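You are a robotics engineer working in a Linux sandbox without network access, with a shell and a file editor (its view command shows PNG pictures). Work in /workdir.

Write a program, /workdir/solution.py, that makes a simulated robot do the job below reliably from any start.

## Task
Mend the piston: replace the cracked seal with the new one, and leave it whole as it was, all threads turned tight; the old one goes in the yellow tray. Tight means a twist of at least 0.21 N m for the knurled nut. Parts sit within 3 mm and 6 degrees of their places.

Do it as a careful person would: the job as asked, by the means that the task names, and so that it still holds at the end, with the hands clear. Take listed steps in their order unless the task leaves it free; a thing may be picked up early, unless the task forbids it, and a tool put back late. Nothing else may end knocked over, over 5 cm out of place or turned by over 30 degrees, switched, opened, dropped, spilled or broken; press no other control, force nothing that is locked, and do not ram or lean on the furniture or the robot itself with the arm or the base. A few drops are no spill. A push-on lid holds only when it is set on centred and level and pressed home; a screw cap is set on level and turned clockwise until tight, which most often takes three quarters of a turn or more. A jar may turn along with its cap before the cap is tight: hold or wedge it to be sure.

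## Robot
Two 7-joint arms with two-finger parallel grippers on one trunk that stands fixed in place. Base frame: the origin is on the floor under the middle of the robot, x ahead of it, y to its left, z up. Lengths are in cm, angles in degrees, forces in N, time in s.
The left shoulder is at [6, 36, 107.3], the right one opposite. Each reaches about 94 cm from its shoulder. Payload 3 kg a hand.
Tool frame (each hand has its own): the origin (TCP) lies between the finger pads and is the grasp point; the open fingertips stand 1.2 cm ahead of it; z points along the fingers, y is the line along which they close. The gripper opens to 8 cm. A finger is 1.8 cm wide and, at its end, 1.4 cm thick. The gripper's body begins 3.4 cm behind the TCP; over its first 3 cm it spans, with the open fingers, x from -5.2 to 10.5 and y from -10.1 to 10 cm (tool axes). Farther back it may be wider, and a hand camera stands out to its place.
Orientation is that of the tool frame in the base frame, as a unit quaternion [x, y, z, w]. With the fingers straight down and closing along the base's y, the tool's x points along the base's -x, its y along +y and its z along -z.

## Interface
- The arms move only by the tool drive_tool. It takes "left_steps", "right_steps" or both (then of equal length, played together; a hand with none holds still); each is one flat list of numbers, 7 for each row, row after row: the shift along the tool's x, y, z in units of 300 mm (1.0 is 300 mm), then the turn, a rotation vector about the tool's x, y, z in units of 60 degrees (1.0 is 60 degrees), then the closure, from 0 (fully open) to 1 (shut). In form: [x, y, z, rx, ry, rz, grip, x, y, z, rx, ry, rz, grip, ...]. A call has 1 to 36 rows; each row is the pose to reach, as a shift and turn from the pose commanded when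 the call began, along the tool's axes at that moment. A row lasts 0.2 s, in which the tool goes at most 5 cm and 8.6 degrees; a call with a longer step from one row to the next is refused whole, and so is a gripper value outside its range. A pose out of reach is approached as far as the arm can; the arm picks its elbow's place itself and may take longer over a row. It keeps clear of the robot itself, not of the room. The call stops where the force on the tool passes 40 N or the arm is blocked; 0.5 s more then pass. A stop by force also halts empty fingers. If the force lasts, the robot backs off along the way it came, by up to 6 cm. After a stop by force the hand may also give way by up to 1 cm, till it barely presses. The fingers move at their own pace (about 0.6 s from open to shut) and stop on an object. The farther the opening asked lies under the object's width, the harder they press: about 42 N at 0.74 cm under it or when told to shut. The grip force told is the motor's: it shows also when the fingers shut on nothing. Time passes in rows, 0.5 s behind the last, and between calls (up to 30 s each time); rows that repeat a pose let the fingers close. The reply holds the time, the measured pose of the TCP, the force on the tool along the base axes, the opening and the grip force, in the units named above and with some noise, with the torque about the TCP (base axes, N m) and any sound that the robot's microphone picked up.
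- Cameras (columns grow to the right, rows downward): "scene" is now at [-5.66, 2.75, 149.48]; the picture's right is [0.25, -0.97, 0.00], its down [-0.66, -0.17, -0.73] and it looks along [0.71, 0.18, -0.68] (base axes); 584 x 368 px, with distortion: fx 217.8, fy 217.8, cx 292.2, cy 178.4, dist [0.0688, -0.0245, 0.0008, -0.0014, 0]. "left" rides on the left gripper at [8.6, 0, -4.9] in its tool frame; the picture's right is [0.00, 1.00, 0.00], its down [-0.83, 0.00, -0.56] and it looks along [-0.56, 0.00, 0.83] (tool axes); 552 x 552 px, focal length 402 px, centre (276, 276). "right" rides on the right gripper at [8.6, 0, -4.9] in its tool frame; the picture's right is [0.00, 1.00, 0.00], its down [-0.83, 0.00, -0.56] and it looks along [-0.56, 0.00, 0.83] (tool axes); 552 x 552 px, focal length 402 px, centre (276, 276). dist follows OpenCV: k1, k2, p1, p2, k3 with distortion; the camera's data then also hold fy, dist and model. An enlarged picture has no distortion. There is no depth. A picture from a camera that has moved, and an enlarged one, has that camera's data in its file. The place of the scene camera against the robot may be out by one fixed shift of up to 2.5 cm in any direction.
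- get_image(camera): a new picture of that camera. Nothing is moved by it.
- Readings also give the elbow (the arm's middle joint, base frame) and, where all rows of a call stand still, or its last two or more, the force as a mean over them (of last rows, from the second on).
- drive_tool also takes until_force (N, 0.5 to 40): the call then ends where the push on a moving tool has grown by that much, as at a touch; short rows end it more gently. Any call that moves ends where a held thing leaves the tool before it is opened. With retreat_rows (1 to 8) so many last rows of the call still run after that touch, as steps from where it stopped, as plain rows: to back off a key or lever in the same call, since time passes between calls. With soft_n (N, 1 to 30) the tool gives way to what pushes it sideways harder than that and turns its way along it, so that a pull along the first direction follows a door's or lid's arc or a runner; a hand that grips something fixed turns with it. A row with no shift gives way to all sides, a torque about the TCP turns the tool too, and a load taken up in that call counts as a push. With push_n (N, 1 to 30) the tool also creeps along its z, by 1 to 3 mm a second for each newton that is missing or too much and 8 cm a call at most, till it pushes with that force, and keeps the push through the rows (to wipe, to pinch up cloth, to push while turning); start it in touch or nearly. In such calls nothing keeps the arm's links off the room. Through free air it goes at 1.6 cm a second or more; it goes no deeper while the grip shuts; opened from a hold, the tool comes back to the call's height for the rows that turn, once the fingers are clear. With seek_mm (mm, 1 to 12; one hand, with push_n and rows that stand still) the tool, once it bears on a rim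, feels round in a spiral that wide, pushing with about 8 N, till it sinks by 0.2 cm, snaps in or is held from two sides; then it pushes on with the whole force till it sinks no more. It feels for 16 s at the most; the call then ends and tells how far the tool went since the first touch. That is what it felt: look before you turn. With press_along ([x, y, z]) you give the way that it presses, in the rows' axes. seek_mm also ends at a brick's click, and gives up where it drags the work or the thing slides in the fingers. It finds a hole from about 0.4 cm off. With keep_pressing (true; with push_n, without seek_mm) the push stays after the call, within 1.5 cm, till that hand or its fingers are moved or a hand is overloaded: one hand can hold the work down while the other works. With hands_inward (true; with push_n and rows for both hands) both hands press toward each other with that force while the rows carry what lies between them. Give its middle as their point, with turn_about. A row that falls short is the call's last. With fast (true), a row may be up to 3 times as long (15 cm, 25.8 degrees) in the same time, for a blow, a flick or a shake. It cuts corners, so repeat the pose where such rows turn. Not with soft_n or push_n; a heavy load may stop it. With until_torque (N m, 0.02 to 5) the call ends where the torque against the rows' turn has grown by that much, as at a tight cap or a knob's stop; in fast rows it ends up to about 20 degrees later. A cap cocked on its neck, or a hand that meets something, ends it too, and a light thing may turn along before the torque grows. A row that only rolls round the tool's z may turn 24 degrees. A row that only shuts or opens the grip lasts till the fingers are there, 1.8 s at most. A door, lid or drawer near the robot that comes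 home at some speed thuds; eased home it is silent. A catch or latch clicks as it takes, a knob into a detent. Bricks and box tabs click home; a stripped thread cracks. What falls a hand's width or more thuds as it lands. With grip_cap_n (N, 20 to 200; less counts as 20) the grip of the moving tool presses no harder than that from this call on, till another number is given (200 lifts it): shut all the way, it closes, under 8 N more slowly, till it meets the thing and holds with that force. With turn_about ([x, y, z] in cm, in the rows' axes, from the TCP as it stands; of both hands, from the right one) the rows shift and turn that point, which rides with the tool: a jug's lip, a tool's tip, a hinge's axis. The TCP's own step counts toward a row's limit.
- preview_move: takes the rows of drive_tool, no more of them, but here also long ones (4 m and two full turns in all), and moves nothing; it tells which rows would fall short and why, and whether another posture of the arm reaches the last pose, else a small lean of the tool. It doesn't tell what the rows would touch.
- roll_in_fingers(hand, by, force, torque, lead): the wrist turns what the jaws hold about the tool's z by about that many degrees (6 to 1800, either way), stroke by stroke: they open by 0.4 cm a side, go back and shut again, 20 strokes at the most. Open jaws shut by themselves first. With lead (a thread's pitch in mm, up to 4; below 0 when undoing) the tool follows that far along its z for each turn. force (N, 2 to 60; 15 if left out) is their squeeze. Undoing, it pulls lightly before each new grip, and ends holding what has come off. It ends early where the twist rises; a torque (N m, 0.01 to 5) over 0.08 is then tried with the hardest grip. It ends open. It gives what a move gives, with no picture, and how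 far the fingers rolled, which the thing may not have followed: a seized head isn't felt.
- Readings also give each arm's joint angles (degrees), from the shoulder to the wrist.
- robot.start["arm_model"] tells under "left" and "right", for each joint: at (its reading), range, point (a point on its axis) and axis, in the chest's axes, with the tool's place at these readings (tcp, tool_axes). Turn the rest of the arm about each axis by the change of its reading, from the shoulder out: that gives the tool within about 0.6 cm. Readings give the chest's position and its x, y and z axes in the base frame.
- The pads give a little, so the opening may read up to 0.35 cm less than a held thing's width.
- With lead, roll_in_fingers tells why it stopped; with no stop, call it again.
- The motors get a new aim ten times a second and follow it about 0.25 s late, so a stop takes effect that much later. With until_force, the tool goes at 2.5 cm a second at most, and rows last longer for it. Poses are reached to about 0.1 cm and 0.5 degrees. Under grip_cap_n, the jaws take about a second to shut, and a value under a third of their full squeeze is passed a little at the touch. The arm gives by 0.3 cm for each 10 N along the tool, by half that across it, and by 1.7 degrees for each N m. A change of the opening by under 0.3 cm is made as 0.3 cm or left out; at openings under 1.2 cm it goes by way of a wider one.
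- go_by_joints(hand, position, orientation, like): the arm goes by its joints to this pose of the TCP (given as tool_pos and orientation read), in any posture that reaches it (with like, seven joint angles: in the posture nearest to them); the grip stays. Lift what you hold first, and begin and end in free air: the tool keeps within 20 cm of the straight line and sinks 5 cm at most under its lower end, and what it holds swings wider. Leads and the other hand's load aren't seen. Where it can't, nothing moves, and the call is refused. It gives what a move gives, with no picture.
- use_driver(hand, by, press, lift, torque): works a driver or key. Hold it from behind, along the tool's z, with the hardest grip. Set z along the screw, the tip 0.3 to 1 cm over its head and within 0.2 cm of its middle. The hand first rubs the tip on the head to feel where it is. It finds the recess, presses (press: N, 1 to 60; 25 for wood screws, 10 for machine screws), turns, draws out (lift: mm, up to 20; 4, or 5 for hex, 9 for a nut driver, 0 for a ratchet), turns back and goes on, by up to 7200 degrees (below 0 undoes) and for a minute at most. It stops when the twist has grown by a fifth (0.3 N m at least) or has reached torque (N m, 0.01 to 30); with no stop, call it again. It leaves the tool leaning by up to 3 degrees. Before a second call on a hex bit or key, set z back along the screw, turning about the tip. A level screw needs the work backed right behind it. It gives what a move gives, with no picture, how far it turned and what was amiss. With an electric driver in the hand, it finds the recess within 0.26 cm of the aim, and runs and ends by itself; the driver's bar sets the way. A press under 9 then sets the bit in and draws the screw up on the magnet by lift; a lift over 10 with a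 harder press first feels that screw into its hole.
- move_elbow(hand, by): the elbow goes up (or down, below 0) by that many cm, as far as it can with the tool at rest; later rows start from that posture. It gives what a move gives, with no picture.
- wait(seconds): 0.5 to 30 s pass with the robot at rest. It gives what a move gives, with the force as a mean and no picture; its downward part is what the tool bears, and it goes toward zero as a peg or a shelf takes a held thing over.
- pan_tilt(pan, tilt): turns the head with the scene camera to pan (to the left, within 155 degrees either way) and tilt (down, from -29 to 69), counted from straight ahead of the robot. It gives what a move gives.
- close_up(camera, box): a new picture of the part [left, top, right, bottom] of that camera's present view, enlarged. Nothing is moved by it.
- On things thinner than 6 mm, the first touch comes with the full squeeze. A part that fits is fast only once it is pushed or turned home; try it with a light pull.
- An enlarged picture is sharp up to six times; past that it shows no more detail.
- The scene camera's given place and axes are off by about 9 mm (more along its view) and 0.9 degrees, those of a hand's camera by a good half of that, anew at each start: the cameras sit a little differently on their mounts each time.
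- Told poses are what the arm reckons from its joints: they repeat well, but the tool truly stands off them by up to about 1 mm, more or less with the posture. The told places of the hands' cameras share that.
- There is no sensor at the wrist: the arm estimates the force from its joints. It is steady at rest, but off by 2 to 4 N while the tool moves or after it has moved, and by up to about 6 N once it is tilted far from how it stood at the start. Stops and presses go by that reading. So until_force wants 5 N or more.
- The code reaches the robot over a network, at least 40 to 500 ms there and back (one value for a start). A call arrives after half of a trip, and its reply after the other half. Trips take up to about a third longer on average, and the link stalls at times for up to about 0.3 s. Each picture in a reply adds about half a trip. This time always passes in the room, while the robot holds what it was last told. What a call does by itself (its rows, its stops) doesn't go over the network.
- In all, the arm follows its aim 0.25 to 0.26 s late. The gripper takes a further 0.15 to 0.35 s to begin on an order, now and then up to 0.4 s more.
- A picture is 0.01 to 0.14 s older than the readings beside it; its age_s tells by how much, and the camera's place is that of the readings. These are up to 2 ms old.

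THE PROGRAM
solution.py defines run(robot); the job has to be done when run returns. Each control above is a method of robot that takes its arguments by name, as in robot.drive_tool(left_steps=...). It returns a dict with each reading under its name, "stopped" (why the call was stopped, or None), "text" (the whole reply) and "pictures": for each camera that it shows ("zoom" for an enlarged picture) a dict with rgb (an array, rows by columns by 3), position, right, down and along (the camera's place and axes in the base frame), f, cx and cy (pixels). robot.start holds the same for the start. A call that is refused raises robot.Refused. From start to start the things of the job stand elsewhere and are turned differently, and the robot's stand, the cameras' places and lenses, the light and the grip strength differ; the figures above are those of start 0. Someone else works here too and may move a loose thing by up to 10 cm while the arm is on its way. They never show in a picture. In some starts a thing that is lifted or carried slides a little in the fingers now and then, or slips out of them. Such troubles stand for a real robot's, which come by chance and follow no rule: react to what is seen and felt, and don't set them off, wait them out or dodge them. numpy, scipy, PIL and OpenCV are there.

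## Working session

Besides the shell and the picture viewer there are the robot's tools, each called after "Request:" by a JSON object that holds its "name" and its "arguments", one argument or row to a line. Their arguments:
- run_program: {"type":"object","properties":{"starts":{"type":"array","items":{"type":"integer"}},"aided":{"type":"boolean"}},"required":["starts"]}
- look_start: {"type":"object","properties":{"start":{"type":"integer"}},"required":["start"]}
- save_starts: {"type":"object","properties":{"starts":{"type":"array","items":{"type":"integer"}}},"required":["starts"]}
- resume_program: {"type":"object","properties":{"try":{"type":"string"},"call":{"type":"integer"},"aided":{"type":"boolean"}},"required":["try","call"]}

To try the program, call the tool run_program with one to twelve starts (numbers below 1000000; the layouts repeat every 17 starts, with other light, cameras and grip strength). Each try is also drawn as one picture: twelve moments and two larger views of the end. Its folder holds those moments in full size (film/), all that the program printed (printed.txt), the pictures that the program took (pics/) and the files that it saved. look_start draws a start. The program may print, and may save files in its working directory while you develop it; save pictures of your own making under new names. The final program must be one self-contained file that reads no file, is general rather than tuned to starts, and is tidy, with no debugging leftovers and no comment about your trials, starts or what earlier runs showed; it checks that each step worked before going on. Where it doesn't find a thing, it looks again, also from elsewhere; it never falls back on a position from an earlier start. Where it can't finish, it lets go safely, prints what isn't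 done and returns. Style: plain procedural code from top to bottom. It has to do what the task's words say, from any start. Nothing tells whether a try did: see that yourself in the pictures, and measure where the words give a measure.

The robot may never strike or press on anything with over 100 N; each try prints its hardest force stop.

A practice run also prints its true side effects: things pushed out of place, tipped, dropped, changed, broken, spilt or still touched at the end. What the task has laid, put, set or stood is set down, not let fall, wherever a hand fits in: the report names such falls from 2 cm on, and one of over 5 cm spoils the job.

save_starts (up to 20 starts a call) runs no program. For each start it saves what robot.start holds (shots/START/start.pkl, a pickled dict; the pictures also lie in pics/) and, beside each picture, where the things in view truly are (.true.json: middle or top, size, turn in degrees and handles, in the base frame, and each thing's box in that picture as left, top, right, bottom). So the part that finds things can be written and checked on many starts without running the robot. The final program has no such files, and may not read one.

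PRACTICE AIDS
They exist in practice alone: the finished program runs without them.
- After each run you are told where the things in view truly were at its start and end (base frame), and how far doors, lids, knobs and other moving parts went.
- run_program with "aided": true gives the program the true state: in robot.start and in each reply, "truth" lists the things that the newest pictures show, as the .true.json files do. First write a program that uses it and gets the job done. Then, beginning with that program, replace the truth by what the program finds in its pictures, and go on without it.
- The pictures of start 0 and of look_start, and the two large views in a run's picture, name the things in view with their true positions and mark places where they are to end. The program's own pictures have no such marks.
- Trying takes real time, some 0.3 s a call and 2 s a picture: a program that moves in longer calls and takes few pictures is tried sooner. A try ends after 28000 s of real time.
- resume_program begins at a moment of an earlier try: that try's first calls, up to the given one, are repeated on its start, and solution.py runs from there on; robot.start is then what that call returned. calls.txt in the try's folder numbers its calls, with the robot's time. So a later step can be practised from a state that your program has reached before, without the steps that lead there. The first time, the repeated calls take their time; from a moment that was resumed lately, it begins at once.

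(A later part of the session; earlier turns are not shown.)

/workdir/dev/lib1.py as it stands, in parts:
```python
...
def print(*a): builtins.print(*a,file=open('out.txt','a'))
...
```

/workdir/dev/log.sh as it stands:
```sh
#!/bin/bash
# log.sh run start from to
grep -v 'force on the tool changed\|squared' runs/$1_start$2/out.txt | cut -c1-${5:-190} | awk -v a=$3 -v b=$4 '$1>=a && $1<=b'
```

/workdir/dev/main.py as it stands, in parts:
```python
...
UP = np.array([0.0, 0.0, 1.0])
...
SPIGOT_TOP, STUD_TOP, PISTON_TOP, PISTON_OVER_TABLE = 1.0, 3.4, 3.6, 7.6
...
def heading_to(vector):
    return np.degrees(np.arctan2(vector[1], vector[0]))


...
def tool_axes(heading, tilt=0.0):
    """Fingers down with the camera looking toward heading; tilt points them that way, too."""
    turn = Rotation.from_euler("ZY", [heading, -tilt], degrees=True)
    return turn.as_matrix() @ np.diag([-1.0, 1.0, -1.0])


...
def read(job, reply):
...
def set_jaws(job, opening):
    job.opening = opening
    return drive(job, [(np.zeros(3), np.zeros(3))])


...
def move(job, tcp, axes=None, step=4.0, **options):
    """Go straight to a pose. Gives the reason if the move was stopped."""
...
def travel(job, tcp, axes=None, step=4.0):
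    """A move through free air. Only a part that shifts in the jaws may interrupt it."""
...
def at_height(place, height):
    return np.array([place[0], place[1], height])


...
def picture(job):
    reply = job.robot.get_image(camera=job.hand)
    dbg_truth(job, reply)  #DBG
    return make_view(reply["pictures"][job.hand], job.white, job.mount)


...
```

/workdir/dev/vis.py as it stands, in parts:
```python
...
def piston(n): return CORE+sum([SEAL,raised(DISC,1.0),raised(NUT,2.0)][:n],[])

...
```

```bash
cd /workdir; awk '$2>165 && $2<185' runs/022_start117/calls.txt | tr '\n' ';'; dev/log.sh 022 117 168 185 140
cat > dev/restore.py <<'EOF'
import sys,re
# restore.py RUN exp.py : solution.py = main + job rebuilt from that run's log + experiment
run,exp=sys.argv[1:3]
log=open('/workdir/runs/%s/out.txt'%run).read().split('\n')
g=re.findall(r'\[(.*?)\]',[l for l in log if ' mount [' in l][-1])
white=re.findall(r'\[(.*?)\]',[l for l in log if ' sight [' in l][-1])[-1]
hand={'l':'left','r':'right'}[open('/workdir/runs/%s/trace.txt'%run).read().strip().split('\n')[-1].split()[1]]
f=lambda s:[float(x) for x in s.split()]
head='''
def restore(robot):
    job = new_job(robot)
    job.hand=%r; job.shoulder=np.array([6,36 if job.hand=="left" else -36,107.3]); job.piston=np.array(%r); job.table=job.piston[2]-PISTON_OVER_TABLE
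    job.heading=heading_to(job.piston-job.shoulder); job.white=np.array(%r,np.float32); job.mount=np.r_[%r,np.radians(%r)]
    read(job, robot.wait(seconds=0.5)); job.opening=5.6; job.points=np.zeros((0,3)); job.frame=picture(job); job.frame_pose=(job.tcp,job.axes)
    fix_frame(job)
    return job
'''%(hand,f(g[0]),f(white),f(g[1]),f(g[2]))
compat='''
def new_job(robot):
    return SimpleNamespace(robot=robot, reply=robot.start, opening=8.0, heading=0.0, piston=None, mount=np.zeros(6), held=None, views=[], fresh=False, left_at={}, mistaken=[])
def fix_frame(job):
    view=job.frame; view.eye, view.axes = (view.eye - job.tcp) @ job.axes, view.axes @ job.axes
'''
open('/workdir/solution.py','w').write(open('/workdir/dev/main.py').read()+compat+head+open(exp).read())
EOF
cat > /tmp/exp.py <<'EOF'
def run(robot):
    job=restore(robot); set_jaws(job,3.0)
    for tilt,h,spot in ((30,45,(66,34)),(40,45,(66,34)),(50,45,(66,34)),(-50,135,(66,32)),(-60,135,(66,32)),(-70,135,(66,32))):
        h-=0
        spot=np.array([*spot,job.table]); ax=tool_axes(h,tilt)
        travel(job,at_height(job.tcp,job.table+15)); travel(job,spot+15*UP,ax)
        t=np.radians(abs(tilt)); box=(10.6 if tilt>0 else 5.2)*np.sin(t)-3.4*np.cos(t)
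        travel(job,spot+(box+0.7)*UP,ax); f0=np.array(job.reply["left_ft_force"])
        s=move(job,spot+1.0*UP,ax,0.15,until_force=6)
        print(tilt,"box %.2f"%box,"touch %.2f"%(job.tcp[2]-job.table),job.tcp,"tilt %.1f"%np.degrees(np.arccos(-job.axes[2,2])),np.array(job.reply["left_ft_force"])-f0,job.reply["left_wrist_torque"],job.reply["left_joint angles"],(s or "")[:50])
EOF
python dev/restore.py 022_start117 /tmp/exp.py; python -c "import solution"
```

```text
112 166.3 s drive_tool;113 168.9 s drive_tool;114 169.0 s get_image;115 170.4 s wait;116 171.7 s wait;117 172.9 s wait;118 174.2 s wait;119 175.4 s drive_tool;120 176.6 s drive_tool;121 176.7 s close_up;122 178.7 s drive_tool;123 180.5 s drive_tool;124 181.5 s drive_tool;125 181.6 s close_up;126 184.0 s drive_tool; 168.9 DROP nut from [  0.03 -10.56   4.54] to [-2.21 -8.34  0.82] 119.0 tilt 180
 171.7 NOT HELD nut 2.01 0.1
 171.7 set down nut [75.34 13.08 86.12] 10.591 {'knu': ([73.1, 15.3, 74.8], 119.0, 180)}
 174.2 NOT HELD nut 2.01 0.0
 176.6   fit 11 nut [74.   13.53 76.77] off [-1.3   0.39  2.79] lean 2.72 q 0.213 
 181.5   fit 12 nut [74.78 24.62 82.71] off [-0.53  0.98 -1.37] lean 2.672 q 0.182 
 185.0   fit 13 nut [75.6  24.7  82.84] off [ 0.3   1.06 -1.24] lean 4.28 q 0.186 
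 185.0 == take off the crown disc
```

```bash
cd /workdir && wc -l dev/main.py && sed -n 1,420p dev/main.py
```

```text
1192 dev/main.py
"""Replace the cracked seal of the piston that stands in the vise.

One arm takes off the nut and the crown disc, lays the old seal in the yellow tray and puts the
new seal, the disc and the nut back. All parts are round, so each is modelled as a few chamfered
rings, which are matched to the edges and colours in the pictures. Lengths are in cm.
"""
from types import SimpleNamespace

import cv2
import numpy as np
from scipy.optimize import least_squares
from scipy.spatial import cKDTree
from scipy.spatial.transform import Rotation

UP = np.array([0.0, 0.0, 1.0])

# A ring is (inner radius, outer radius, bottom, top, chamfer, colour), measured from its part's
# base. The piston's base is the shoulder that the seal sits on.
CORE = [(0, 2.0, -1.6, 0, 0.1, "brass"), (0, 1.35, 0, 1.0, 0.1, "brass"),
        (0, 0.4, 1.0, 3.4, 0.11, None)]
VISE = [(0, 2.0, -6.5, -3.4, 0.1, "navy")]
SPIGOT_TOP, STUD_TOP, PISTON_TOP, PISTON_OVER_TABLE = 1.0, 3.4, 3.6, 7.6
PITCH = 0.125
TRAY_SIZE, TRAY_FLOOR, TRAY_RIM = np.array([12.0, 9.5]), 0.4, 2.2
USUAL_TABLE_HEIGHT = 74.0

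# seat: height of the part's base on the piston; grasp: height of the TCP over that base;
# squeeze and opening: the jaws' width to hold it and to pass over it.
NUT = SimpleNamespace(
    name="nut", seat=2.0, grasp=1.55, width=2.9, squeeze=2.0, opening=4.4, soft=False,
    rings=[(0.43, 0.9, 0, 0.4, 0, None), (0.43, 1.46, 0.4, 1.6, 0.08, "steel")])
DISC = SimpleNamespace(
    name="crown disc", seat=1.0, grasp=1.4, width=4.0, squeeze=3.2, opening=5.4, soft=False,
    rings=[(0.43, 2.0, 0, 1.0, 0.1, "brass")])
OLD_SEAL = SimpleNamespace(
    name="old seal", seat=0.0, grasp=1.35, width=4.3, squeeze=3.55, opening=5.6, soft=True,
    rings=[(1.4, 2.15, 0, 1.0, 0.12, "black")])
NEW_SEAL = SimpleNamespace(
    name="new seal", seat=0.0, grasp=1.35, width=4.3, squeeze=3.55, opening=5.6, soft=True,
    rings=[(1.4, 2.15, 0, 1.0, 0.12, "red")])

# Boxes (lowest corner, highest corner) in the tool frame: gripper body, camera, wrist.
HAND_BOXES = [((-5.2, -10.2, -14), (4, 10.2, -3.4)), ((0, -2.6, -14), (10.6, 2.6, -3.4)),
              ((-7, -7, -30), (7, 7, -12))]
FINGERTIP, FINGER_WIDTH = 1.2, 1.8
FINGER_ROW = 370  # the fingers and what they hold fill the hand's picture below this row
HOVER = PISTON_TOP + 3.0  # TCP height over the piston's base at which a held part clears the stud
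SWING = 100  # the wrist works this many degrees to either side of the arm's own heading
ARM_REACH = 70.0  # from the shoulder to the wrist
# The nut needs 0.21 N m. The arm's torque reading is rough, so it is asked to show more.
TIGHT_ENOUGH, FINGER_TIGHT = 0.3, 0.42


class Unfinished(Exception):
    """A step that could not be done."""
import builtins, pickle  #DBG
def dbg(job, *a):  #DBG
    np.set_printoptions(precision=2, suppress=True, linewidth=200)  #DBG
    builtins.print("%6.1f" % job.reply.get("clock", 0), *[round(float(x), 3) if isinstance(x, (float, np.floating)) else x for x in a], file=open("out.txt", "a"))  #DBG
def dbg_truth(job, reply):  #DBG
    for t in reply.get("truth") or []:  #DBG
        if t["name"] in ("knurled nut", "brass crown disc", "cracked seal", "new seal", "tray"):  #DBG
            job.__dict__.setdefault("T", {})[t["name"][:3]] = (t.get("centre") or t.get("top"), t.get("yaw"), t.get("tilt"))  #DBG
def dbg_news(job):  #DBG
    T, S = job.__dict__.setdefault("T", {}), job.__dict__.setdefault("S", {})  #DBG
    new = {k: v for k, v in T.items() if S.get(k) != v}; S.update(T)  #DBG
    return new or ""  #DBG
def dbg_draw(job, view, rings, base, lean, tag):  #DBG
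    im = view.rgb[:, :, ::-1].copy(); pts, _ = outline(rings, (view.eye - base) @ lean)  #DBG
    for u, v in project(view, pts @ lean.T + base) - 0.5: cv2.circle(im, (int(np.clip(u, -99, 999) * 16), int(np.clip(v, -99, 999) * 16)), 14, (0, 255, 0), -1, cv2.LINE_AA, 4)  #DBG
    job.n = getattr(job, "n", 0) + 1; cv2.putText(im, "%d %s" % (job.n, tag), (4, 22), 0, 0.7, (0, 255, 255), 2); cv2.imwrite("fit%03d.jpg" % job.n, im)  #DBG
    return job.n  #DBG


# ---------------------------------------------------------------- pictures

def unit(vector):
    return vector / np.linalg.norm(vector, axis=-1, keepdims=True)


def heading_to(vector):
    return np.degrees(np.arctan2(vector[1], vector[0]))


def along(heading):
    return np.array([np.cos(np.radians(heading)), np.sin(np.radians(heading)), 0.0])


def level_distance(points, place):
    return np.linalg.norm((points - place)[..., :2], axis=-1)


def white_of(rgb):
    """The colour of the plainest bright surface in a picture, which is the table."""
    pixels = rgb.reshape(-1, 3)[::7].astype(np.float32) + 1
    pixels = pixels[pixels.mean(1) >= np.median(pixels.mean(1))]
    tint = 1 - pixels.min(1) / pixels.max(1)
    return np.median(pixels[tint <= np.median(tint)], axis=0)


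def make_view(picture, white=None, mount=np.zeros(6)):
    """A picture with its camera; mount is the camera's shift and turn from its told pose."""
    u, _, vt = np.linalg.svd(np.array([picture["right"], picture["down"], picture["along"]]))
    axes = u @ vt
    return SimpleNamespace(
        rgb=picture["rgb"], white=white_of(picture["rgb"]) if white is None else white,
        eye=np.array(picture["position"]) + mount[:3] @ axes,
        axes=Rotation.from_rotvec(mount[3:]).as_matrix().T @ axes,
        focal=picture["f"], centre=np.array([picture["cx"], picture["cy"]]), cache={})


def project(view, points):
    local = (points - view.eye) @ view.axes.T
    return view.centre + view.focal * local[..., :2] / np.maximum(local[..., 2:], 0.1)


def sample(image, pixels):
    """The image's values at pixel positions of any shape; zero outside it."""
    flat = (pixels - 0.5).astype(np.float32).reshape(-1, 2)
    table = np.vstack([flat, np.zeros((-len(flat) % 1024, 2), np.float32)]).reshape(-1, 1024, 2)
    values = cv2.remap(image, table, None, cv2.INTER_LINEAR).reshape((-1,) + image.shape[2:])
    return values[:len(flat)].reshape(pixels.shape[:-1] + image.shape[2:])


def colour_map(view, colour):
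    """How far each pixel has the named colour, from 0 to 1."""
    if colour not in view.cache:
        balanced = (cv2.GaussianBlur(view.rgb, (0, 0), 0.7) / view.white).astype(np.float32)
        hue, sat, val = cv2.split(cv2.cvtColor(balanced, cv2.COLOR_RGB2HSV))
        hue = (hue + 60) % 360 - 60
        terms = {
            "brass": [(hue, 17, 24), (hue, 43, 40), (sat, 0.2, 0.35), (val, 0.15, 0.3)],
            "yellow": [(hue, 29, 34), (hue, 64, 58), (sat, 0.22, 0.36), (val, 0.08, 0.16)],
            "red": [(hue, -20, -10), (hue, 20, 14), (sat, 0.2, 0.35), (val, 0.1, 0.2)],
            "navy": [(hue, 180, 200), (hue, 260, 240), (sat, 0.08, 0.2), (val, 0.7, 0.5)],
            "black": [(val, 0.5, 0.33), (sat, 0.7, 0.5)],
            "steel": [(sat, 0.5, 0.3), (val, 0.2, 0.35)],
            "table": [(sat, 0.45, 0.35), (val, 0.15, 0.25)],
        }[colour]
        view.cache[colour] = np.prod(
            [np.clip((x - no) / (yes - no), 0, 1) for x, no, yes in terms], axis=0)
    return view.cache[colour]


def smoothed(view, blur):
    return cv2.GaussianBlur(np.sqrt(view.rgb.astype(np.float32) / 255), (0, 0), blur)


def edge_map(view, blur):
    """Each pixel's edge as a vector of twice its angle, whose length levels off with contrast."""
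    if blur not in view.cache:
        image = smoothed(view, blur)
        gx, gy = (cv2.Sobel(image, -1, *order, scale=blur / 8) for order in ((1, 0), (0, 1)))
        edges = np.dstack([(gx * gx - gy * gy).sum(2), 2 * (gx * gy).sum(2)])
        contrast = np.sqrt(np.linalg.norm(edges, axis=2, keepdims=True)) + 1e-6
        view.cache[blur] = edges / (contrast * (contrast + 0.02))
    return view.cache[blur]


# ---------------------------------------------------------------- matching round parts

def piston_rings(parts):
    return CORE + [(inner, outer, bottom + part.seat, top + part.seat, chamfer, colour)
                   for part in parts for inner, outer, bottom, top, chamfer, colour in part.rings]


def circle(radius, height, count):
    angles = np.linspace(0, 2 * np.pi, count, endpoint=False)
    return np.c_[radius * np.cos(angles), radius * np.sin(angles), np.full(count, height)]


def visible(rings, points, eye):
    """Which points on the rings the rings themselves do not hide."""
    path = points[:, None] + unit(eye - points)[:, None] * np.geomspace(0.05, 6, 50)[:, None]
    radius, height = np.hypot(path[..., 0], path[..., 1]), path[..., 2]
    hidden = np.zeros(len(points), bool)
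    for inner, outer, bottom, top, chamfer, _ in rings:
        across = np.minimum(outer - radius, radius - inner) if inner else outer - radius
        deep = np.minimum(height - bottom, top - height)
        hidden |= ((across > 0.012) & (deep > -0.012) & (across + deep > chamfer + 0.012)).any(1)
    return ~hidden


def outline(rings, eye):
    """Points on the edges of the rings that show from eye, and the edges' directions there."""
    points, tangents = [], []
    for inner, outer, bottom, top, chamfer, _ in rings:
        corners = [(outer, bottom + chamfer), (outer, top - chamfer), (outer - chamfer, top)]
        if inner:
            corners += [(inner + chamfer, top), (inner, top - chamfer), (inner, bottom + chamfer)]
        for radius, height in corners:
            points.append(circle(radius, height, int(20 + 22 * radius)))
            tangents.append(np.cross(UP, points[-1]) / radius)
        heights = np.arange(bottom + chamfer + 0.1, top - chamfer, 0.2)[:, None]
        graze = np.degrees(np.arccos(min(1, outer / np.hypot(eye[0], eye[1]))))
        for side in (-graze, graze):
            points.append(outer * along(heading_to(eye) + side) + heights * UP)
            tangents.append(np.tile(UP, (len(heights), 1)))
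    points, tangents = np.vstack(points), np.vstack(tangents)
    shown = visible(rings, points, eye)
    return points[shown], tangents[shown]


def faces(rings, eye):
    """For each colour of the rings, points on their faces that show from eye."""
    found = {}
    for inner, outer, bottom, top, _, colour in rings:
        points = np.vstack([circle(outer, (bottom + top) / 2, 24),
                            circle((inner + outer) / 2, top, 18)])
        found.setdefault(colour, []).extend(points[visible(rings, points, eye)])
    return {colour: np.array(points) for colour, points in found.items() if colour and points}


def edge_normals(view, points, tangents):
    pixels = project(view, points)
    ahead = unit(project(view, points + 0.01 * tangents) - pixels)
    return pixels, np.c_[-ahead[:, 1], ahead[:, 0]]


def colour_match(view, rings, places):
    eye = view.eye - places.mean(0)
    return np.min([sample(colour_map(view, colour), project(view, places[:, None] + points)).mean(1)
                   for colour, points in faces(rings, eye).items()], axis=0)


def match(view, rings, places, step):
    """How well the picture shows the rings at each of some places that lie step apart."""
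    middle = places.mean(0)
    score = colour_match(view, rings, places)
    likely = score > 0.3
    if likely.any():
        points, tangents = outline(rings, view.eye - middle)
        nx, ny = edge_normals(view, points + middle, tangents)[1].T
        blur = round(max(0.8, 0.6 * step * view.focal / np.linalg.norm(middle - view.eye)), 1)
        edges = sample(edge_map(view, blur), project(view, places[likely, None] + points))
        score[likely] *= (edges * np.c_[nx * nx - ny * ny, 2 * nx * ny]).sum(2).mean(1)
    return score * likely


def lattice(half_sizes, steps):
    ticks = [np.arange(-round(half / step), round(half / step) + 1) * step
             for half, step in zip(half_sizes, steps)]
    return np.stack(np.meshgrid(*ticks, indexing="ij"), -1)


def search_level(views, rings, middle, span, avoid=()):
    """The place at the height of middle where all the views show the rings best, and its score."""
    tile = lattice((4, 4, 0), (0.25, 0.25, 1)).reshape(-1, 3)
    best, best_score = middle, 0.0
    for centre in middle + lattice((span - 4, span - 4, 0), (8, 8, 1)).reshape(-1, 3):
        pixel = project(views[0], centre)
        margin = 6 * views[0].focal / np.linalg.norm(centre - views[0].eye)
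        if (pixel < -margin).any() or (pixel - margin > views[0].rgb.shape[1::-1]).any():
            continue
        score = np.min([match(view, rings, centre + tile, 0.25) for view in views], axis=0)
        for place in avoid:
            score[level_distance(centre + tile, place) < 2] = 0
        if score.max() > best_score:
            best, best_score = centre + tile[score.argmax()], score.max()
    return best, best_score


def search_around(view, rings, guess, span):
    """The place within span of the guess, in any direction, where the view shows the rings best."""
    for half, step in ((span, 0.12), (0.16, 0.04)):
        ray = unit(guess - view.eye)
        side = unit(np.cross(ray, view.axes[1]))
        stretch = np.linalg.norm(guess - view.eye) / 2.5
        offsets = lattice((half, half, max(half, 2 * step * stretch)), (step, step, step * stretch))
        places = guess + offsets.reshape(-1, 3) @ np.array([side, np.cross(ray, side), ray])
        score = match(view, rings, places, step)
        if score.max() > 0:
            guess = places[score.argmax()]
    return guess


def nearest_edges(view, points, tangents, reach):
    """The picture's edges near the points: their pixels, normals and weights, and pixels per cm."""
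    pixels, normals = edge_normals(view, points, tangents)
    scale = view.focal / np.linalg.norm(points.mean(0) - view.eye)
    blur = max(0.7, 0.012 * scale)
    across = np.arange(-np.ceil(2 * reach * scale) - 3, np.ceil(2 * reach * scale) + 4) / 2
    lengthwise = np.linspace(-0.04, 0.04, 5)[:, None] * scale
    grid = (pixels[:, None, None] + across[:, None, None] * normals[:, None, None]
            + lengthwise * (normals[:, ::-1] * [1, -1])[:, None, None])
    profile = sample(smoothed(view, blur), grid).mean(2)
    slope = np.linalg.norm(profile[:, 2:] - profile[:, :-2], axis=2)
    before, here, after, across = slope[:, :-2], slope[:, 1:-1], slope[:, 2:], across[2:-2]
    peaks = here * (here >= before) * (here > after) * np.exp(-(across / (reach * scale)) ** 2)
    pick = np.arange(len(points)), peaks.argmax(1)
    bend = np.minimum(before[pick] - 2 * here[pick] + after[pick], -1e-9)
    offset = across[pick[1]] + 0.25 * (before[pick] - after[pick]) / bend
    usable = ((peaks[pick] > 0) & (grid.min((1, 2)) > 1).all(1)
              & (grid.max((1, 2)) < np.array(view.rgb.shape[1::-1]) - 1).all(1))
    weights = usable * here[pick] / (here[pick] + 0.02 / blur)
    return pixels + np.where(usable, offset, 0)[:, None] * normals, normals, weights, scale


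def fit(view, rings, guess, span, may_lean=False):
    """Fit the rings to the picture. Gives their base, their lean and how well they agree with it."""
    pose = np.r_[search_around(view, rings, guess, span), 0, 0]

    def lean(pose):
        return Rotation.from_rotvec([pose[3], pose[4], 0]).as_matrix()

    def misses(pose):
        return ((project(view, points @ lean(pose).T + pose[:3]) - edges) * normals).sum(1) / scale

    for reach in (0.1, 0.07, 0.05, 0.04) if may_lean else (0.07, 0.04):
        turn = lean(pose)
        points, tangents = outline(rings, (view.eye - pose[:3]) @ turn)
        edges, normals, weights, scale = nearest_edges(
            view, points @ turn.T + pose[:3], tangents @ turn.T, reach)
        pose = least_squares(
            lambda pose: np.r_[misses(pose) * weights, pose[3:] * (0.05 if may_lean else 50)],
            pose, loss="soft_l1" if reach > 0.08 else "cauchy", f_scale=0.008).x
    agreement = (weights * (np.abs(misses(pose)) < 0.03)).mean()
    return SimpleNamespace(
        base=pose[:3], lean=lean(pose), degrees=np.degrees(np.hypot(*pose[3:])),
        quality=agreement * min(1, colour_match(view, rings, pose[None, :3])[0] / 0.6))


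# ---------------------------------------------------------------- tray and obstacles

def find_tray(job, views, middle):
    """The tray's floor, heading and score, from the yellow rectangle in some views."""
    ground = lattice((32, 32, 0), (0.25, 0.25, 1))[:, :, 0] + at_height(middle, job.table + TRAY_FLOOR)
    votes, count = 0, 0
    for view in views:
        pixels = project(view, np.array([ground, ground + (TRAY_RIM - TRAY_FLOOR) * UP]))
        shown = sample(np.ones_like(colour_map(view, "yellow"))[:FINGER_ROW], pixels).min(0)
        votes += shown * (sample(colour_map(view, "yellow"), pixels).min(0) - 0.5)
        count += shown
    patch = lattice((10, 10), (0.25, 0.25))
    best = SimpleNamespace(score=-1.0)
    for heading in range(0, 180, 5):
        axes = np.array([along(heading)[:2], along(heading + 90)[:2]])
        beyond = (np.abs(patch @ axes.T) - TRAY_SIZE / 2).max(2)
        inside, border = (beyond < 0) * np.where(beyond > -2, 1, 0.3), (beyond >= 0) & (beyond < 1.8)
        score = cv2.filter2D(votes / np.maximum(count, 1), -1,
                             inside / inside.sum() - border / border.sum(),
                             borderType=cv2.BORDER_CONSTANT)
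        if score.max() > best.score:
            best = SimpleNamespace(floor=ground.reshape(-1, 3)[score.argmax()], heading=heading,
                                   score=score.max())
    return best


def over_tray(tray, points):
    """How far the points lie outside the tray's outline; below zero within it."""
    axes = np.array([along(tray.heading), along(tray.heading + 90)])
    return (np.abs((points - tray.floor) @ axes.T) - TRAY_SIZE / 2).max(-1)


def stereo_points(views, table):
    """Points on whatever stands on the table, by sweeping a level plane through the views."""
    def lens(view):
        cx, cy = view.centre - 0.5
        return np.array([[view.focal, 0, cx], [0, view.focal, cy], [0, 0, 1]]) @ view.axes

    def local_mean(image):
        return cv2.blur(image, (9, 9))

    first = views[0]
    images = [smoothed(view, 0.8)[:, :, 1:].mean(2) for view in views]
    seen = images[0][:FINGER_ROW]
    mean = local_mean(seen)
    spread = local_mean(seen * seen) - mean * mean
    drops = 1 / np.linspace(1 / (first.eye[2] - table + 2), 1 / (first.eye[2] - table - 18), 70)
    likeness = np.ones((len(drops),) + seen.shape, np.float32)
    for layer, drop in zip(likeness, drops):
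        for view, image in zip(views[1:], images[1:]):
            plane = np.eye(3) - np.outer(first.eye - view.eye, UP) / drop
            other = cv2.warpPerspective(image, lens(view) @ plane @ np.linalg.inv(lens(first)),
                                        seen.shape[::-1], flags=cv2.INTER_LINEAR | cv2.WARP_INVERSE_MAP)
            other_mean = local_mean(other)
            both = (spread + local_mean(other * other) - other_mean * other_mean) / 2
            np.minimum(layer, (local_mean(seen * other) - mean * other_mean) / (both + 1e-5), out=layer)
    index, best = likeness.argmax(0), likeness.max(0)
    far = np.abs(np.arange(len(drops))[:, None, None] - index) > 5
    sure = (best > 0.78) & (best > np.where(far, likeness, -1).max(0) + 0.1) & (spread > 1.5e-4)
    _, labels, stats, _ = cv2.connectedComponentsWithStats(sure.astype(np.uint8))
    rows, columns = np.nonzero(sure & (stats[labels, cv2.CC_STAT_AREA] >= 30))
    rays = np.c_[columns, rows, np.ones(len(rows))] @ np.linalg.inv(lens(first)).T
    points = first.eye - rays * (drops[index[rows, columns]] / rays[:, 2])[:, None]
    cells, counts = np.unique(np.round(points / 0.7), axis=0, return_counts=True)
    points = 0.7 * cells[counts >= 6]
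    return points[points[:, 2] > table + 0.9]


def clearance(points, tcp, axes, opening):
    """The least gap between the points and the hand while it comes straight down to a pose."""
    fingers = ((-FINGER_WIDTH / 2, -opening / 2 - 1.8, -3.4),
               (FINGER_WIDTH / 2, opening / 2 + 1.8, FINGERTIP))
    points = points[level_distance(points, tcp) < 22]
    if len(points) < 3:
        return 10.0
    local = (points - tcp - np.array([0, 2, 4.5, 8, 12])[:, None, None] * UP) @ axes
    gaps = np.full(len(points), 10.0)
    for low, high in HAND_BOXES + [fingers]:
        outside = np.maximum(np.array(low) - local, local - np.array(high))
        gap = np.linalg.norm(np.maximum(outside, 0), axis=2) + np.minimum(outside.max(2), 0)
        gaps = np.minimum(gaps, gap.min(0))
    return np.partition(gaps, 2)[2]


def plan_approach(job, tcp, opening, points, tilts=(0, 9, 17, -12, -24, -36)):
    """The tool axes that reach tcp with much room around the hand and little strain on the arm."""
    present = swing_of(job, job.axes) if job.held else 0
    best = SimpleNamespace(axes=None, room=-np.inf, score=-np.inf)
    for tilt in tilts:
        for swing in np.sign(job.shoulder[1]) * np.arange(-180, SWING + 1, 10):
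            axes = tool_axes(heading_to(tcp - job.shoulder) + swing, tilt)
            wrist = tcp - 21 * axes[:, 2] - job.shoulder
            reach = np.linalg.norm(wrist - 8.8 * unit(wrist - axes[:, 2] * (wrist @ axes[:, 2])))
            strain = (0.003 * abs(swing - present) + 0.02 * max(0, abs(swing) - SWING)
                      + 0.04 * abs(tilt) + 0.4 * max(0, reach - ARM_REACH + 2))
            if reach > ARM_REACH or 2.0 - strain < best.score:
                continue
            room = clearance(points, tcp, axes, opening)
```

```bash
cd /workdir && sed -n 420,850p dev/main.py
```

```text
            room = clearance(points, tcp, axes, opening)
            score = min(room, 2.0) + 3 * min(room - 0.4, 0) - strain
            if score > best.score:
                best = SimpleNamespace(axes=axes, room=room, score=score)
    return best


# ---------------------------------------------------------------- moving and looking

def tool_axes(heading, tilt=0.0):
    """Fingers down with the camera looking toward heading; tilt points them that way, too."""
    turn = Rotation.from_euler("ZY", [heading, -tilt], degrees=True)
    return turn.as_matrix() @ np.diag([-1.0, 1.0, -1.0])


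def swing_of(job, axes):
    """The hand's heading against the arm's, counted within the wrist's range."""
    lowest = -180 - 45 * np.sign(job.shoulder[1])
    return (heading_to(-axes[:, 0]) - job.heading - lowest) % 360 + lowest


def read(job, reply):
    job.reply = reply
    job.tcp = np.array(reply[job.hand + "_tool_pos"], float)
    job.axes = Rotation.from_quat(reply[job.hand + "_orientation"]).as_matrix()
    dbg_truth(job, reply)  #DBG
    txt = [l.split("; the comm")[0][:200] for l in reply["text"].split("\n") if l and not l.startswith(("left_", "right_", "chest", "head", "clock", "truth", "stops so far", "hardest")) and "joints allow" not in l]  #DBG
    np.set_printoptions(precision=2, suppress=True, linewidth=200); builtins.print("%6.1f" % reply["clock"], job.hand[0], job.tcp, "sw %.0f" % swing_of(job, job.axes), "el", reply[job.hand + "_elbow"], reply[job.hand + "_joint angles"], "F", reply[job.hand + "_ft_force"], "T", reply[job.hand + "_wrist_torque"], "w", reply[job.hand + "_gripper_width"], reply[job.hand + "_finger_force"], (reply["stopped"] or "")[:60], file=open("trace.txt", "a"))  #DBG
    if txt or getattr(job, "loud", 0): dbg(job, "    @", job.tcp, "F", reply[job.hand + "_ft_force"], "Tz", reply[job.hand + "_wrist_torque"][2], "w", reply[job.hand + "_gripper_width"], reply[job.hand + "_finger_force"], txt, dbg_news(job))  #DBG
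    return reply["stopped"]


def drive(job, rows, **options):
    """Play rows of (shift, turn) in the tool's axes. Gives the reason if the call was stopped."""
    steps = [float(value) for shift, turn in rows
             for value in (*np.divide(shift, 30), *np.divide(turn, 60), 1 - job.opening / 8)]
    return read(job, job.robot.drive_tool(**{job.hand + "_steps": steps}, **options))


def set_jaws(job, opening):
    job.opening = opening
    return drive(job, [(np.zeros(3), np.zeros(3))])


def roll(job, clockwise, step=23.5, **options):
    count = int(np.ceil(abs(clockwise) / step))
    return drive(job, [(np.zeros(3), UP * clockwise * (row + 1) / count) for row in range(count)],
                 **options)


def move(job, tcp, axes=None, step=4.0, **options):
    """Go straight to a pose. Gives the reason if the move was stopped."""
    start, start_axes = job.tcp, job.axes
    axes = start_axes if axes is None else axes
    swing = Rotation.from_rotvec(UP * (swing_of(job, axes) - swing_of(job, start_axes)) / 2, True)
    rest = (swing.inv() * swing.inv() * Rotation.from_matrix(axes @ start_axes.T)).as_rotvec()
    angle = np.degrees(2 * swing.magnitude() + np.linalg.norm(rest))
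    count = int(max(1, np.ceil(np.linalg.norm(tcp - start) / step), np.ceil(angle / 7.5)))
    shares = list(np.arange(1, count + 1) / count) + [1.0]
    for first in range(0, len(shares), 22):
        rows = []
        for share in shares[first:first + 22]:
            turn = (Rotation.from_rotvec(2 * share * swing.as_rotvec())
                    * Rotation.from_rotvec(share * rest)).as_matrix()
            rows.append(((start + share * (tcp - start) - job.tcp) @ job.axes,
                         Rotation.from_matrix(job.axes.T @ turn @ start_axes).as_rotvec(True)))
        stopped = drive(job, rows, **options)
        if stopped:
            return stopped
    return None


def travel(job, tcp, axes=None, step=4.0):
    """A move through free air. Only a part that shifts in the jaws may interrupt it."""
    for _ in range(4):
        stopped = move(job, tcp, axes, step)
        if not stopped:
            return
        if "left the tool" not in stopped:
            break
    raise Unfinished("the arm was stopped on its way: " + stopped)


def settle(job, tcp, axes, tolerance=0.06):
    """Go to a pose nearby and take up what error is left."""
    for _ in range(3):
        travel(job, tcp, axes, step=1.5)
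        if level_distance(job.tcp, tcp) < tolerance:
            return


def square_arm(job):
    """Go above the piston and bring the elbow, which drifts sideways, back over the arm's line."""
    tcp, axes = job.piston + 14 * UP, tool_axes(job.heading)
    travel(job, tcp, axes)
    _, lift, swivel, bend, _, pitch, _ = job.reply[job.hand + "_joint angles"]
    if abs(swivel) > 8:
        turn = job.heading * job.robot.start["arm_model"][job.hand]["axis"][0][2]
        read(job, job.robot.go_by_joints(
            hand=job.hand, position=tcp.tolist(), like=[float(turn), lift, 0, bend, 0, pitch, 0],
            orientation=Rotation.from_matrix(axes).as_quat().tolist()))
        dbg(job, "squared", swivel, job.reply[job.hand + "_joint angles"], job.tcp - tcp)  #DBG


def at_height(place, height):
    return np.array([place[0], place[1], height])


def rise(job):
    """Go straight up until the hand and what it holds are clear of the piston."""
    height = job.piston[2] + HOVER
    if job.tcp[2] < height - 0.5:
        travel(job, at_height(job.tcp, height), step=2.0)


def hover(job, place, axes):
    """Go above a place. The hand does its wide turns above the piston, where there is room."""
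    rise(job)
    height = job.piston[2] + HOVER
    if abs(swing_of(job, axes) - swing_of(job, job.axes)) > 20:
        if level_distance(job.tcp, job.piston) > 2:
            travel(job, at_height(job.piston, height), step=3.0)
        travel(job, at_height(job.piston, height), axes)
    travel(job, at_height(place, height), axes, step=3.0)


def lower(job, tcp, axes, beyond=0.0):
    """Go down to tcp, or to a touch up to beyond below it. Gives the height left over tcp."""
    for goal, step, force in ((0.7, 0.5, 9), (-beyond, 0.15, 6)):
        for _ in range(4):
            height = job.tcp[2]
            if height < tcp[2] + goal + 0.05:
                break
            if not move(job, tcp + goal * UP, axes, step, until_force=force):
                break
            if (job.tcp[2] > height - 0.15 or job.tcp[2] < tcp[2] + 0.15
                    or (job.held and not holds(job, job.held))):
                return job.tcp[2] - tcp[2]
    return job.tcp[2] - tcp[2]


def picture(job):
    reply = job.robot.get_image(camera=job.hand)
    dbg_truth(job, reply)  #DBG
    return make_view(reply["pictures"][job.hand], job.white, job.mount)


def close_up(job, place, radius):
    """An enlarged picture from the hand's camera of what lies within radius of a place."""
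    frame = job.frame
    camera = SimpleNamespace(eye=job.tcp + job.axes @ frame.eye, axes=frame.axes @ job.axes.T,
                             focal=frame.focal, centre=frame.centre)
    depth = max(5.0, (place - camera.eye) @ camera.axes[2])
    size = min(frame.rgb.shape[:2])
    side = int(np.clip(2.2 * radius * frame.focal / depth, size / 6, size))
    left, top = np.clip(project(camera, place) - side / 2, 0, size - side).astype(int).tolist()
    reply = job.robot.close_up(camera=job.hand, box=[left, top, left + side, top + side])
    dbg_truth(job, reply)  #DBG
    return make_view(reply["pictures"]["zoom"], job.white, job.mount)


def measure(job, part, guess, span):
    """Where the hand's camera sees a part that is within span of the guess; None if it does not."""
    view = close_up(job, guess + 0.6 * UP, part.width / 2 + span + 0.6)
    found = fit(view, part.rings, guess, span, may_lean=True)
    n = dbg_draw(job, view, part.rings, found.base, found.lean, "%s %.2f" % (part.name, found.quality))  #DBG
    dbg(job, "  fit", n, part.name, found.base, "off", found.base - guess, "lean", found.degrees, "q", found.quality, dbg_news(job))  #DBG
    return found if found.quality > 0.33 else None


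def holds(job, part):
    for _ in range(2):
        width = job.reply[job.hand + "_gripper_width"]
        force = job.reply[job.hand + "_finger_force"]
        if force > 1.2 and (part.soft or abs(width - part.width) < 0.4):
            return True
        read(job, job.robot.wait(seconds=0.7))
    dbg(job, "NOT HELD", part.name, width, force)  #DBG
    return False


def grip(job, part):
    """Shut the jaws on a part, a second time if they are stopped. Gives whether it is held."""
    if set_jaws(job, part.squeeze):
        set_jaws(job, part.opening)
        set_jaws(job, part.squeeze)
    dbg(job, "gripped", part.name, job.tcp, job.reply[job.hand + "_gripper_width"], job.reply[job.hand + "_finger_force"], dbg_news(job))  #DBG
    return holds(job, part)


# ---------------------------------------------------------------- finding the work

def use_arm(job, hand):
    job.hand = hand
    job.shoulder = np.add(job.reply["chest position"],
                          job.robot.start["arm_model"][hand]["point"][0])
    read(job, job.reply)


def draw_back(job, hand):
    use_arm(job, hand)
    travel(job, job.shoulder * [1, 0.83, 1] + [30, 0, 9], tool_axes(-10 * np.sign(job.shoulder[1])))


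def navy_patches(view):
    """The middles of the dark blue patches in a view, the lowest first."""
    _, _, stats, middles = cv2.connectedComponentsWithStats(
        (colour_map(view, "navy") > 0.4).astype(np.uint8))
    areas = stats[:, cv2.CC_STAT_AREA]
    return sorted(middles[(areas >= 8) & (areas < 1500)], key=lambda middle: -middle[1])


def spot_piston(job):
    """Rough places of the piston from the head's camera, which looks around until it shows."""
    rings = VISE + piston_rings([OLD_SEAL, DISC, NUT])
    middle = np.array([60.0, 0.0, USUAL_TABLE_HEIGHT + PISTON_OVER_TABLE])
    pan, tilt = job.reply["head pan, tilt"]
    for attempt, turn in enumerate((0, 0, 35, -35)):
        if attempt == 1:
            draw_back(job, "left")
            draw_back(job, "right")
        if turn:
            job.robot.pan_tilt(pan=pan + turn, tilt=tilt)
        view = make_view(job.robot.get_image(camera="scene")["pictures"]["scene"])
        size = np.array(view.rgb.shape[1::-1])
        for patch in navy_patches(view)[:12]:
            corner = np.clip(patch - [0, 6] - size / 12, 0, size - size // 6).astype(int)
            reply = job.robot.close_up(camera="scene", box=np.r_[corner, corner + size // 6].tolist())
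            zoom = make_view(reply["pictures"]["zoom"])
            place, score = search_level([zoom], rings, middle, 68)
            dbg(job, "scene", patch, place, score)  #DBG
            if score > 0.2:
                yield place


def sight_piston(job):
    """Bring the nearer hand before the piston and find it with that hand's camera."""
    rings = piston_rings([OLD_SEAL, DISC, NUT])
    for place in spot_piston(job):
        near, far = ("left", "right") if place[1] > 0 else ("right", "left")
        draw_back(job, far)
        use_arm(job, near)
        job.heading = heading_to(place - job.shoulder)
        travel(job, place + 23 * UP - 12 * along(job.heading), tool_axes(job.heading))
        job.white = None
        job.frame = view = picture(job)
        job.white = view.white
        place, score = search_level([view], rings, place, 12)
        view.eye, view.axes = (view.eye - job.tcp) @ job.axes, view.axes @ job.axes
        found = fit(close_up(job, place + UP, 5), rings, place, 1.5)
        dbg(job, "sight", place, score, found.base, found.quality, job.white)  #DBG
        if found.quality > 0.35:
            job.piston = found.base
            job.heading = heading_to(job.piston - job.shoulder)
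            return
    raise Unfinished("the piston was not found")


def solve_mount(job, sightings, height=None):
    """The piston's place and the camera's mount that make all the sightings agree."""
    def errors(x):
        rows = [x[3:6] / 0.6, x[6:] / 0.01]
        for view, base in sightings:
            seen = Rotation.from_rotvec(x[6:]).apply(view.axes @ (base - view.eye))
            miss = view.eye + (seen + x[3:6]) @ view.axes - x[:3]
            ray, distance = unit(base - view.eye), np.linalg.norm(seen)
            deep = ray * (ray @ miss)
            rows.append((miss - deep) / (0.02 + 0.001 * distance)
                        + deep / (0.02 + 0.0004 * distance ** 2))
        if height is not None:
            rows.append([(x[2] - height) / 0.04])
        return np.concatenate(rows)

    result = least_squares(errors, np.r_[job.piston, np.zeros(6)], loss="soft_l1", f_scale=2.0)
    job.piston, job.mount = result.x[:3], result.x[3:]
    job.table = job.piston[2] - PISTON_OVER_TABLE
    dbg(job, "mount", job.piston, job.mount[:3], np.degrees(job.mount[3:]), result.fun[6:].std(), dbg_news(job))  #DBG


def calibrate(job):
    """Look at the piston from several sides and touch its top, to learn how the camera sits."""
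    rings = piston_rings([OLD_SEAL, DISC, NUT])
    sightings = []
    square_arm(job)
    for back, left, height, swing, tilt in ((10, 9, 20, 0, 0), (10, -9, 20, 0, 0), (5, 0, 8, 0, 18),
                                            (0, 0, 7, 45, 0), (0, 0, 7, 90, 0), (2, 0, 12, 0, 0),
                                            (0, 0, 7, -90, 0), (0, 0, 7, -45, 0), (0, 0, 7, 0, 0)):
        offset = height * UP - back * along(job.heading) + left * along(job.heading + 90)
        travel(job, job.piston + offset, tool_axes(job.heading + swing, tilt))
        view = close_up(job, job.piston + 1.5 * UP, 4.4)
        found = fit(view, rings, job.piston, 1.8)
        n = dbg_draw(job, view, rings, found.base, found.lean, "cal %.2f" % found.quality)  #DBG
        dbg(job, "  cal", n, found.base, found.quality)  #DBG
        if found.quality > 0.35:
            sightings.append((view, found.base))
    if len(sightings) < 6:
        raise Unfinished("the piston could not be measured")
    solve_mount(job, sightings)
    axes, contact = tool_axes(job.heading), job.piston + (PISTON_TOP + FINGERTIP) * UP
    set_jaws(job, 1.6)
    for _ in range(3):
        travel(job, contact + 0.8 * UP, axes)
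        miss = lower(job, contact - 0.7 * UP, axes) - 0.7
        dbg(job, "touch", job.tcp, miss)  #DBG
        if abs(miss) < 0.6:
            solve_mount(job, sightings, job.piston[2] + miss)
            rise(job)
            return
    raise Unfinished("the piston's top was not felt where it was seen")


def survey(job, middle, turn=0):
    """Photograph the table around middle in sets of three views, and map what stands on it."""
    rise(job)
    heading = heading_to(middle) + turn
    station = at_height(middle, job.table + 30) - 21 * along(heading)
    travel(job, at_height(job.tcp, job.table + 20) - 4 * along(heading))
    job.views = []
    for side in (24, -24):
        views = []
        for offset in (np.zeros(3), 5 * along(heading + side + 90), 4 * along(heading + side) + 3 * UP):
            travel(job, station + offset, tool_axes(heading + side, 14))
            views.append(picture(job))
        job.views.append(views)
    square_arm(job)
    points = np.vstack([stereo_points(views, job.table) for views in job.views])
    tall = points[(points[:, 2] > job.table + 3) & (level_distance(points, job.piston) > 5)]
    pairs = cKDTree(tall).query_pairs(9, output_type="ndarray")
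    between = 1.2 * np.unique(np.round(tall[pairs[::7]].mean(1) / 1.2), axis=0)
    column = [circle(2.1, height, 16) + job.piston for height in np.arange(-7, PISTON_TOP, 0.8)]
    job.points = np.vstack([points, between, *column])
    dbg(job, "survey", middle, len(points), len(between), dbg_news(job))  #DBG
    job.ns = getattr(job, "ns", 0) + 1; pickle.dump(dict(points=job.points, views=[[{k: v for k, v in vars(w).items() if k != "cache"} for w in vs] for vs in job.views], piston=job.piston, shoulder=job.shoulder, table=job.table), open("survey%d.pkl" % job.ns, "wb"))  #DBG


def searches(job):
    """The views of the last survey, then those of new surveys from here and from elsewhere."""
    if job.views:
        yield job.views
    left = along(heading_to(job.piston) + 90)
    for aside, turn in ((0, 0), (10, -30), (-10, 30)):
        survey(job, job.piston + aside * left, turn)
        yield job.views


def find_part(job, part):
    """Where a part lies on the table: where it was last left, or else where a survey shows it."""
    if part.name in job.left_at:
        return job.left_at.pop(part.name)
    middle = at_height(job.piston, job.table)
    for sets in searches(job):
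        avoid = [job.piston, *job.left_at.values(), *job.mistaken]
        place, score = max((search_level(views[:2], part.rings, middle, 36, avoid) for views in sets),
                           key=lambda result: result[1])
        dbg(job, "find", part.name, place, score, dbg_news(job))  #DBG
        if score > 0.35:
            return place
        job.mistaken = []
    raise Unfinished("the %s was not found" % part.name)


def locate_tray(job):
    for sets in searches(job):
        tray = find_tray(job, sets[0] + sets[1], job.piston)
        dbg(job, "tray", tray.floor, tray.heading, tray.score, dbg_news(job))  #DBG
        if tray.score > 0.55:
            return tray
    raise Unfinished("the yellow tray was not found")


def bare_radius(view, spot):
    """How far around a spot a view shows nothing but table. Soft shadows do not count."""
    if "bare" not in view.cache:
        edges = np.linalg.norm(edge_map(view, 1.5), axis=2)
        view.cache["bare"] = colour_map(view, "table") * (edges < 0.6)
    radii = np.arange(0.2, 6.5, 0.15)
    rings = spot + radii[:, None, None] * circle(1, 0, 80)
    bare = (sample(view.cache["bare"], project(view, rings)) > 0.5).mean(1) > 0.96
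    return radii[np.argmin(np.r_[bare[:-1], False])]


def free_spot(job, part):
    """A bare spot near the piston where the hand has room, and the tool axes to use there."""
    spots = lattice((18, 18, 0), (1.5, 1.5, 1)).reshape(-1, 3) + at_height(job.piston, job.table)
    for sets in searches(job):
        options = []
        for spot in spots:
            radius = min(max(bare_radius(view, spot) for view in sets[0] + sets[1]),
                         np.partition(level_distance(job.points, spot), 2)[2])
            margin = min(radius - part.width / 2, 3.0)
            if margin > 1.7:
                plan = plan_approach(job, spot + part.grasp * UP, part.opening, job.points, [0])
                if plan.room > 0.5:
                    options.append((margin + plan.score - 0.1 * level_distance(spot, job.piston),
                                    spot, plan.axes))
        if options:
            dbg(job, "spot", len(options), *[(round(o[0], 2), o[1], round(swing_of(job, o[2])), round(clearance(job.points, o[1] + part.grasp * UP, o[2], part.opening), 2)) for o in [max(options, key=lambda option: option[0])]])  #DBG
            return max(options, key=lambda option: option[0])[1:]
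    raise Unfinished("there is no free spot for the %s" % part.name)


# ---------------------------------------------------------------- handling parts

def reach_for(job, part, place, axes):
    """Bring the open jaws around a part that lies near a place. Gives its base, or None."""
    job.opening = part.opening
    hover(job, place, axes)
    found = measure(job, part, place, 1.5)
    job.mistaken = [] if found else job.mistaken + [place]
    if found is None or lower(job, found.base + (part.grasp + 3.5) * UP, axes) > 0.3:
        return None
    found = measure(job, part, found.base, 1.0)
    if found is None:
        return None
    corner = FINGER_WIDTH / 2 * abs(axes[2, 0]) - FINGERTIP * (1 + axes[2, 2])
    tcp = found.base + (part.grasp + corner) * UP
    settle(job, tcp + 2.0 * UP, axes)
    return found.base if lower(job, tcp, axes) < 0.4 else None


def pick_up(job, part):
    """Find a part on the table, take it and lift it clear. Gives whether it is held."""
    place = find_part(job, part)
    job.points = job.points[(level_distance(job.points, place) > part.width / 2 + 0.9)
                            | (job.points[:, 2] > place[2] + 2.6)]
    plan = plan_approach(job, place + part.grasp * UP, part.opening, job.points)
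    dbg(job, "pick", part.name, place, "room", plan.room, None if plan.axes is None else (round(swing_of(job, plan.axes)), round(np.degrees(np.arccos(min(1, -plan.axes[2, 2]))))))  #DBG
    base = reach_for(job, part, place, plan.axes) if plan.room > -0.6 else None
    if base is not None and grip(job, part):
        job.grasp = job.axes.T @ (base - job.tcp)
        rise(job)
```

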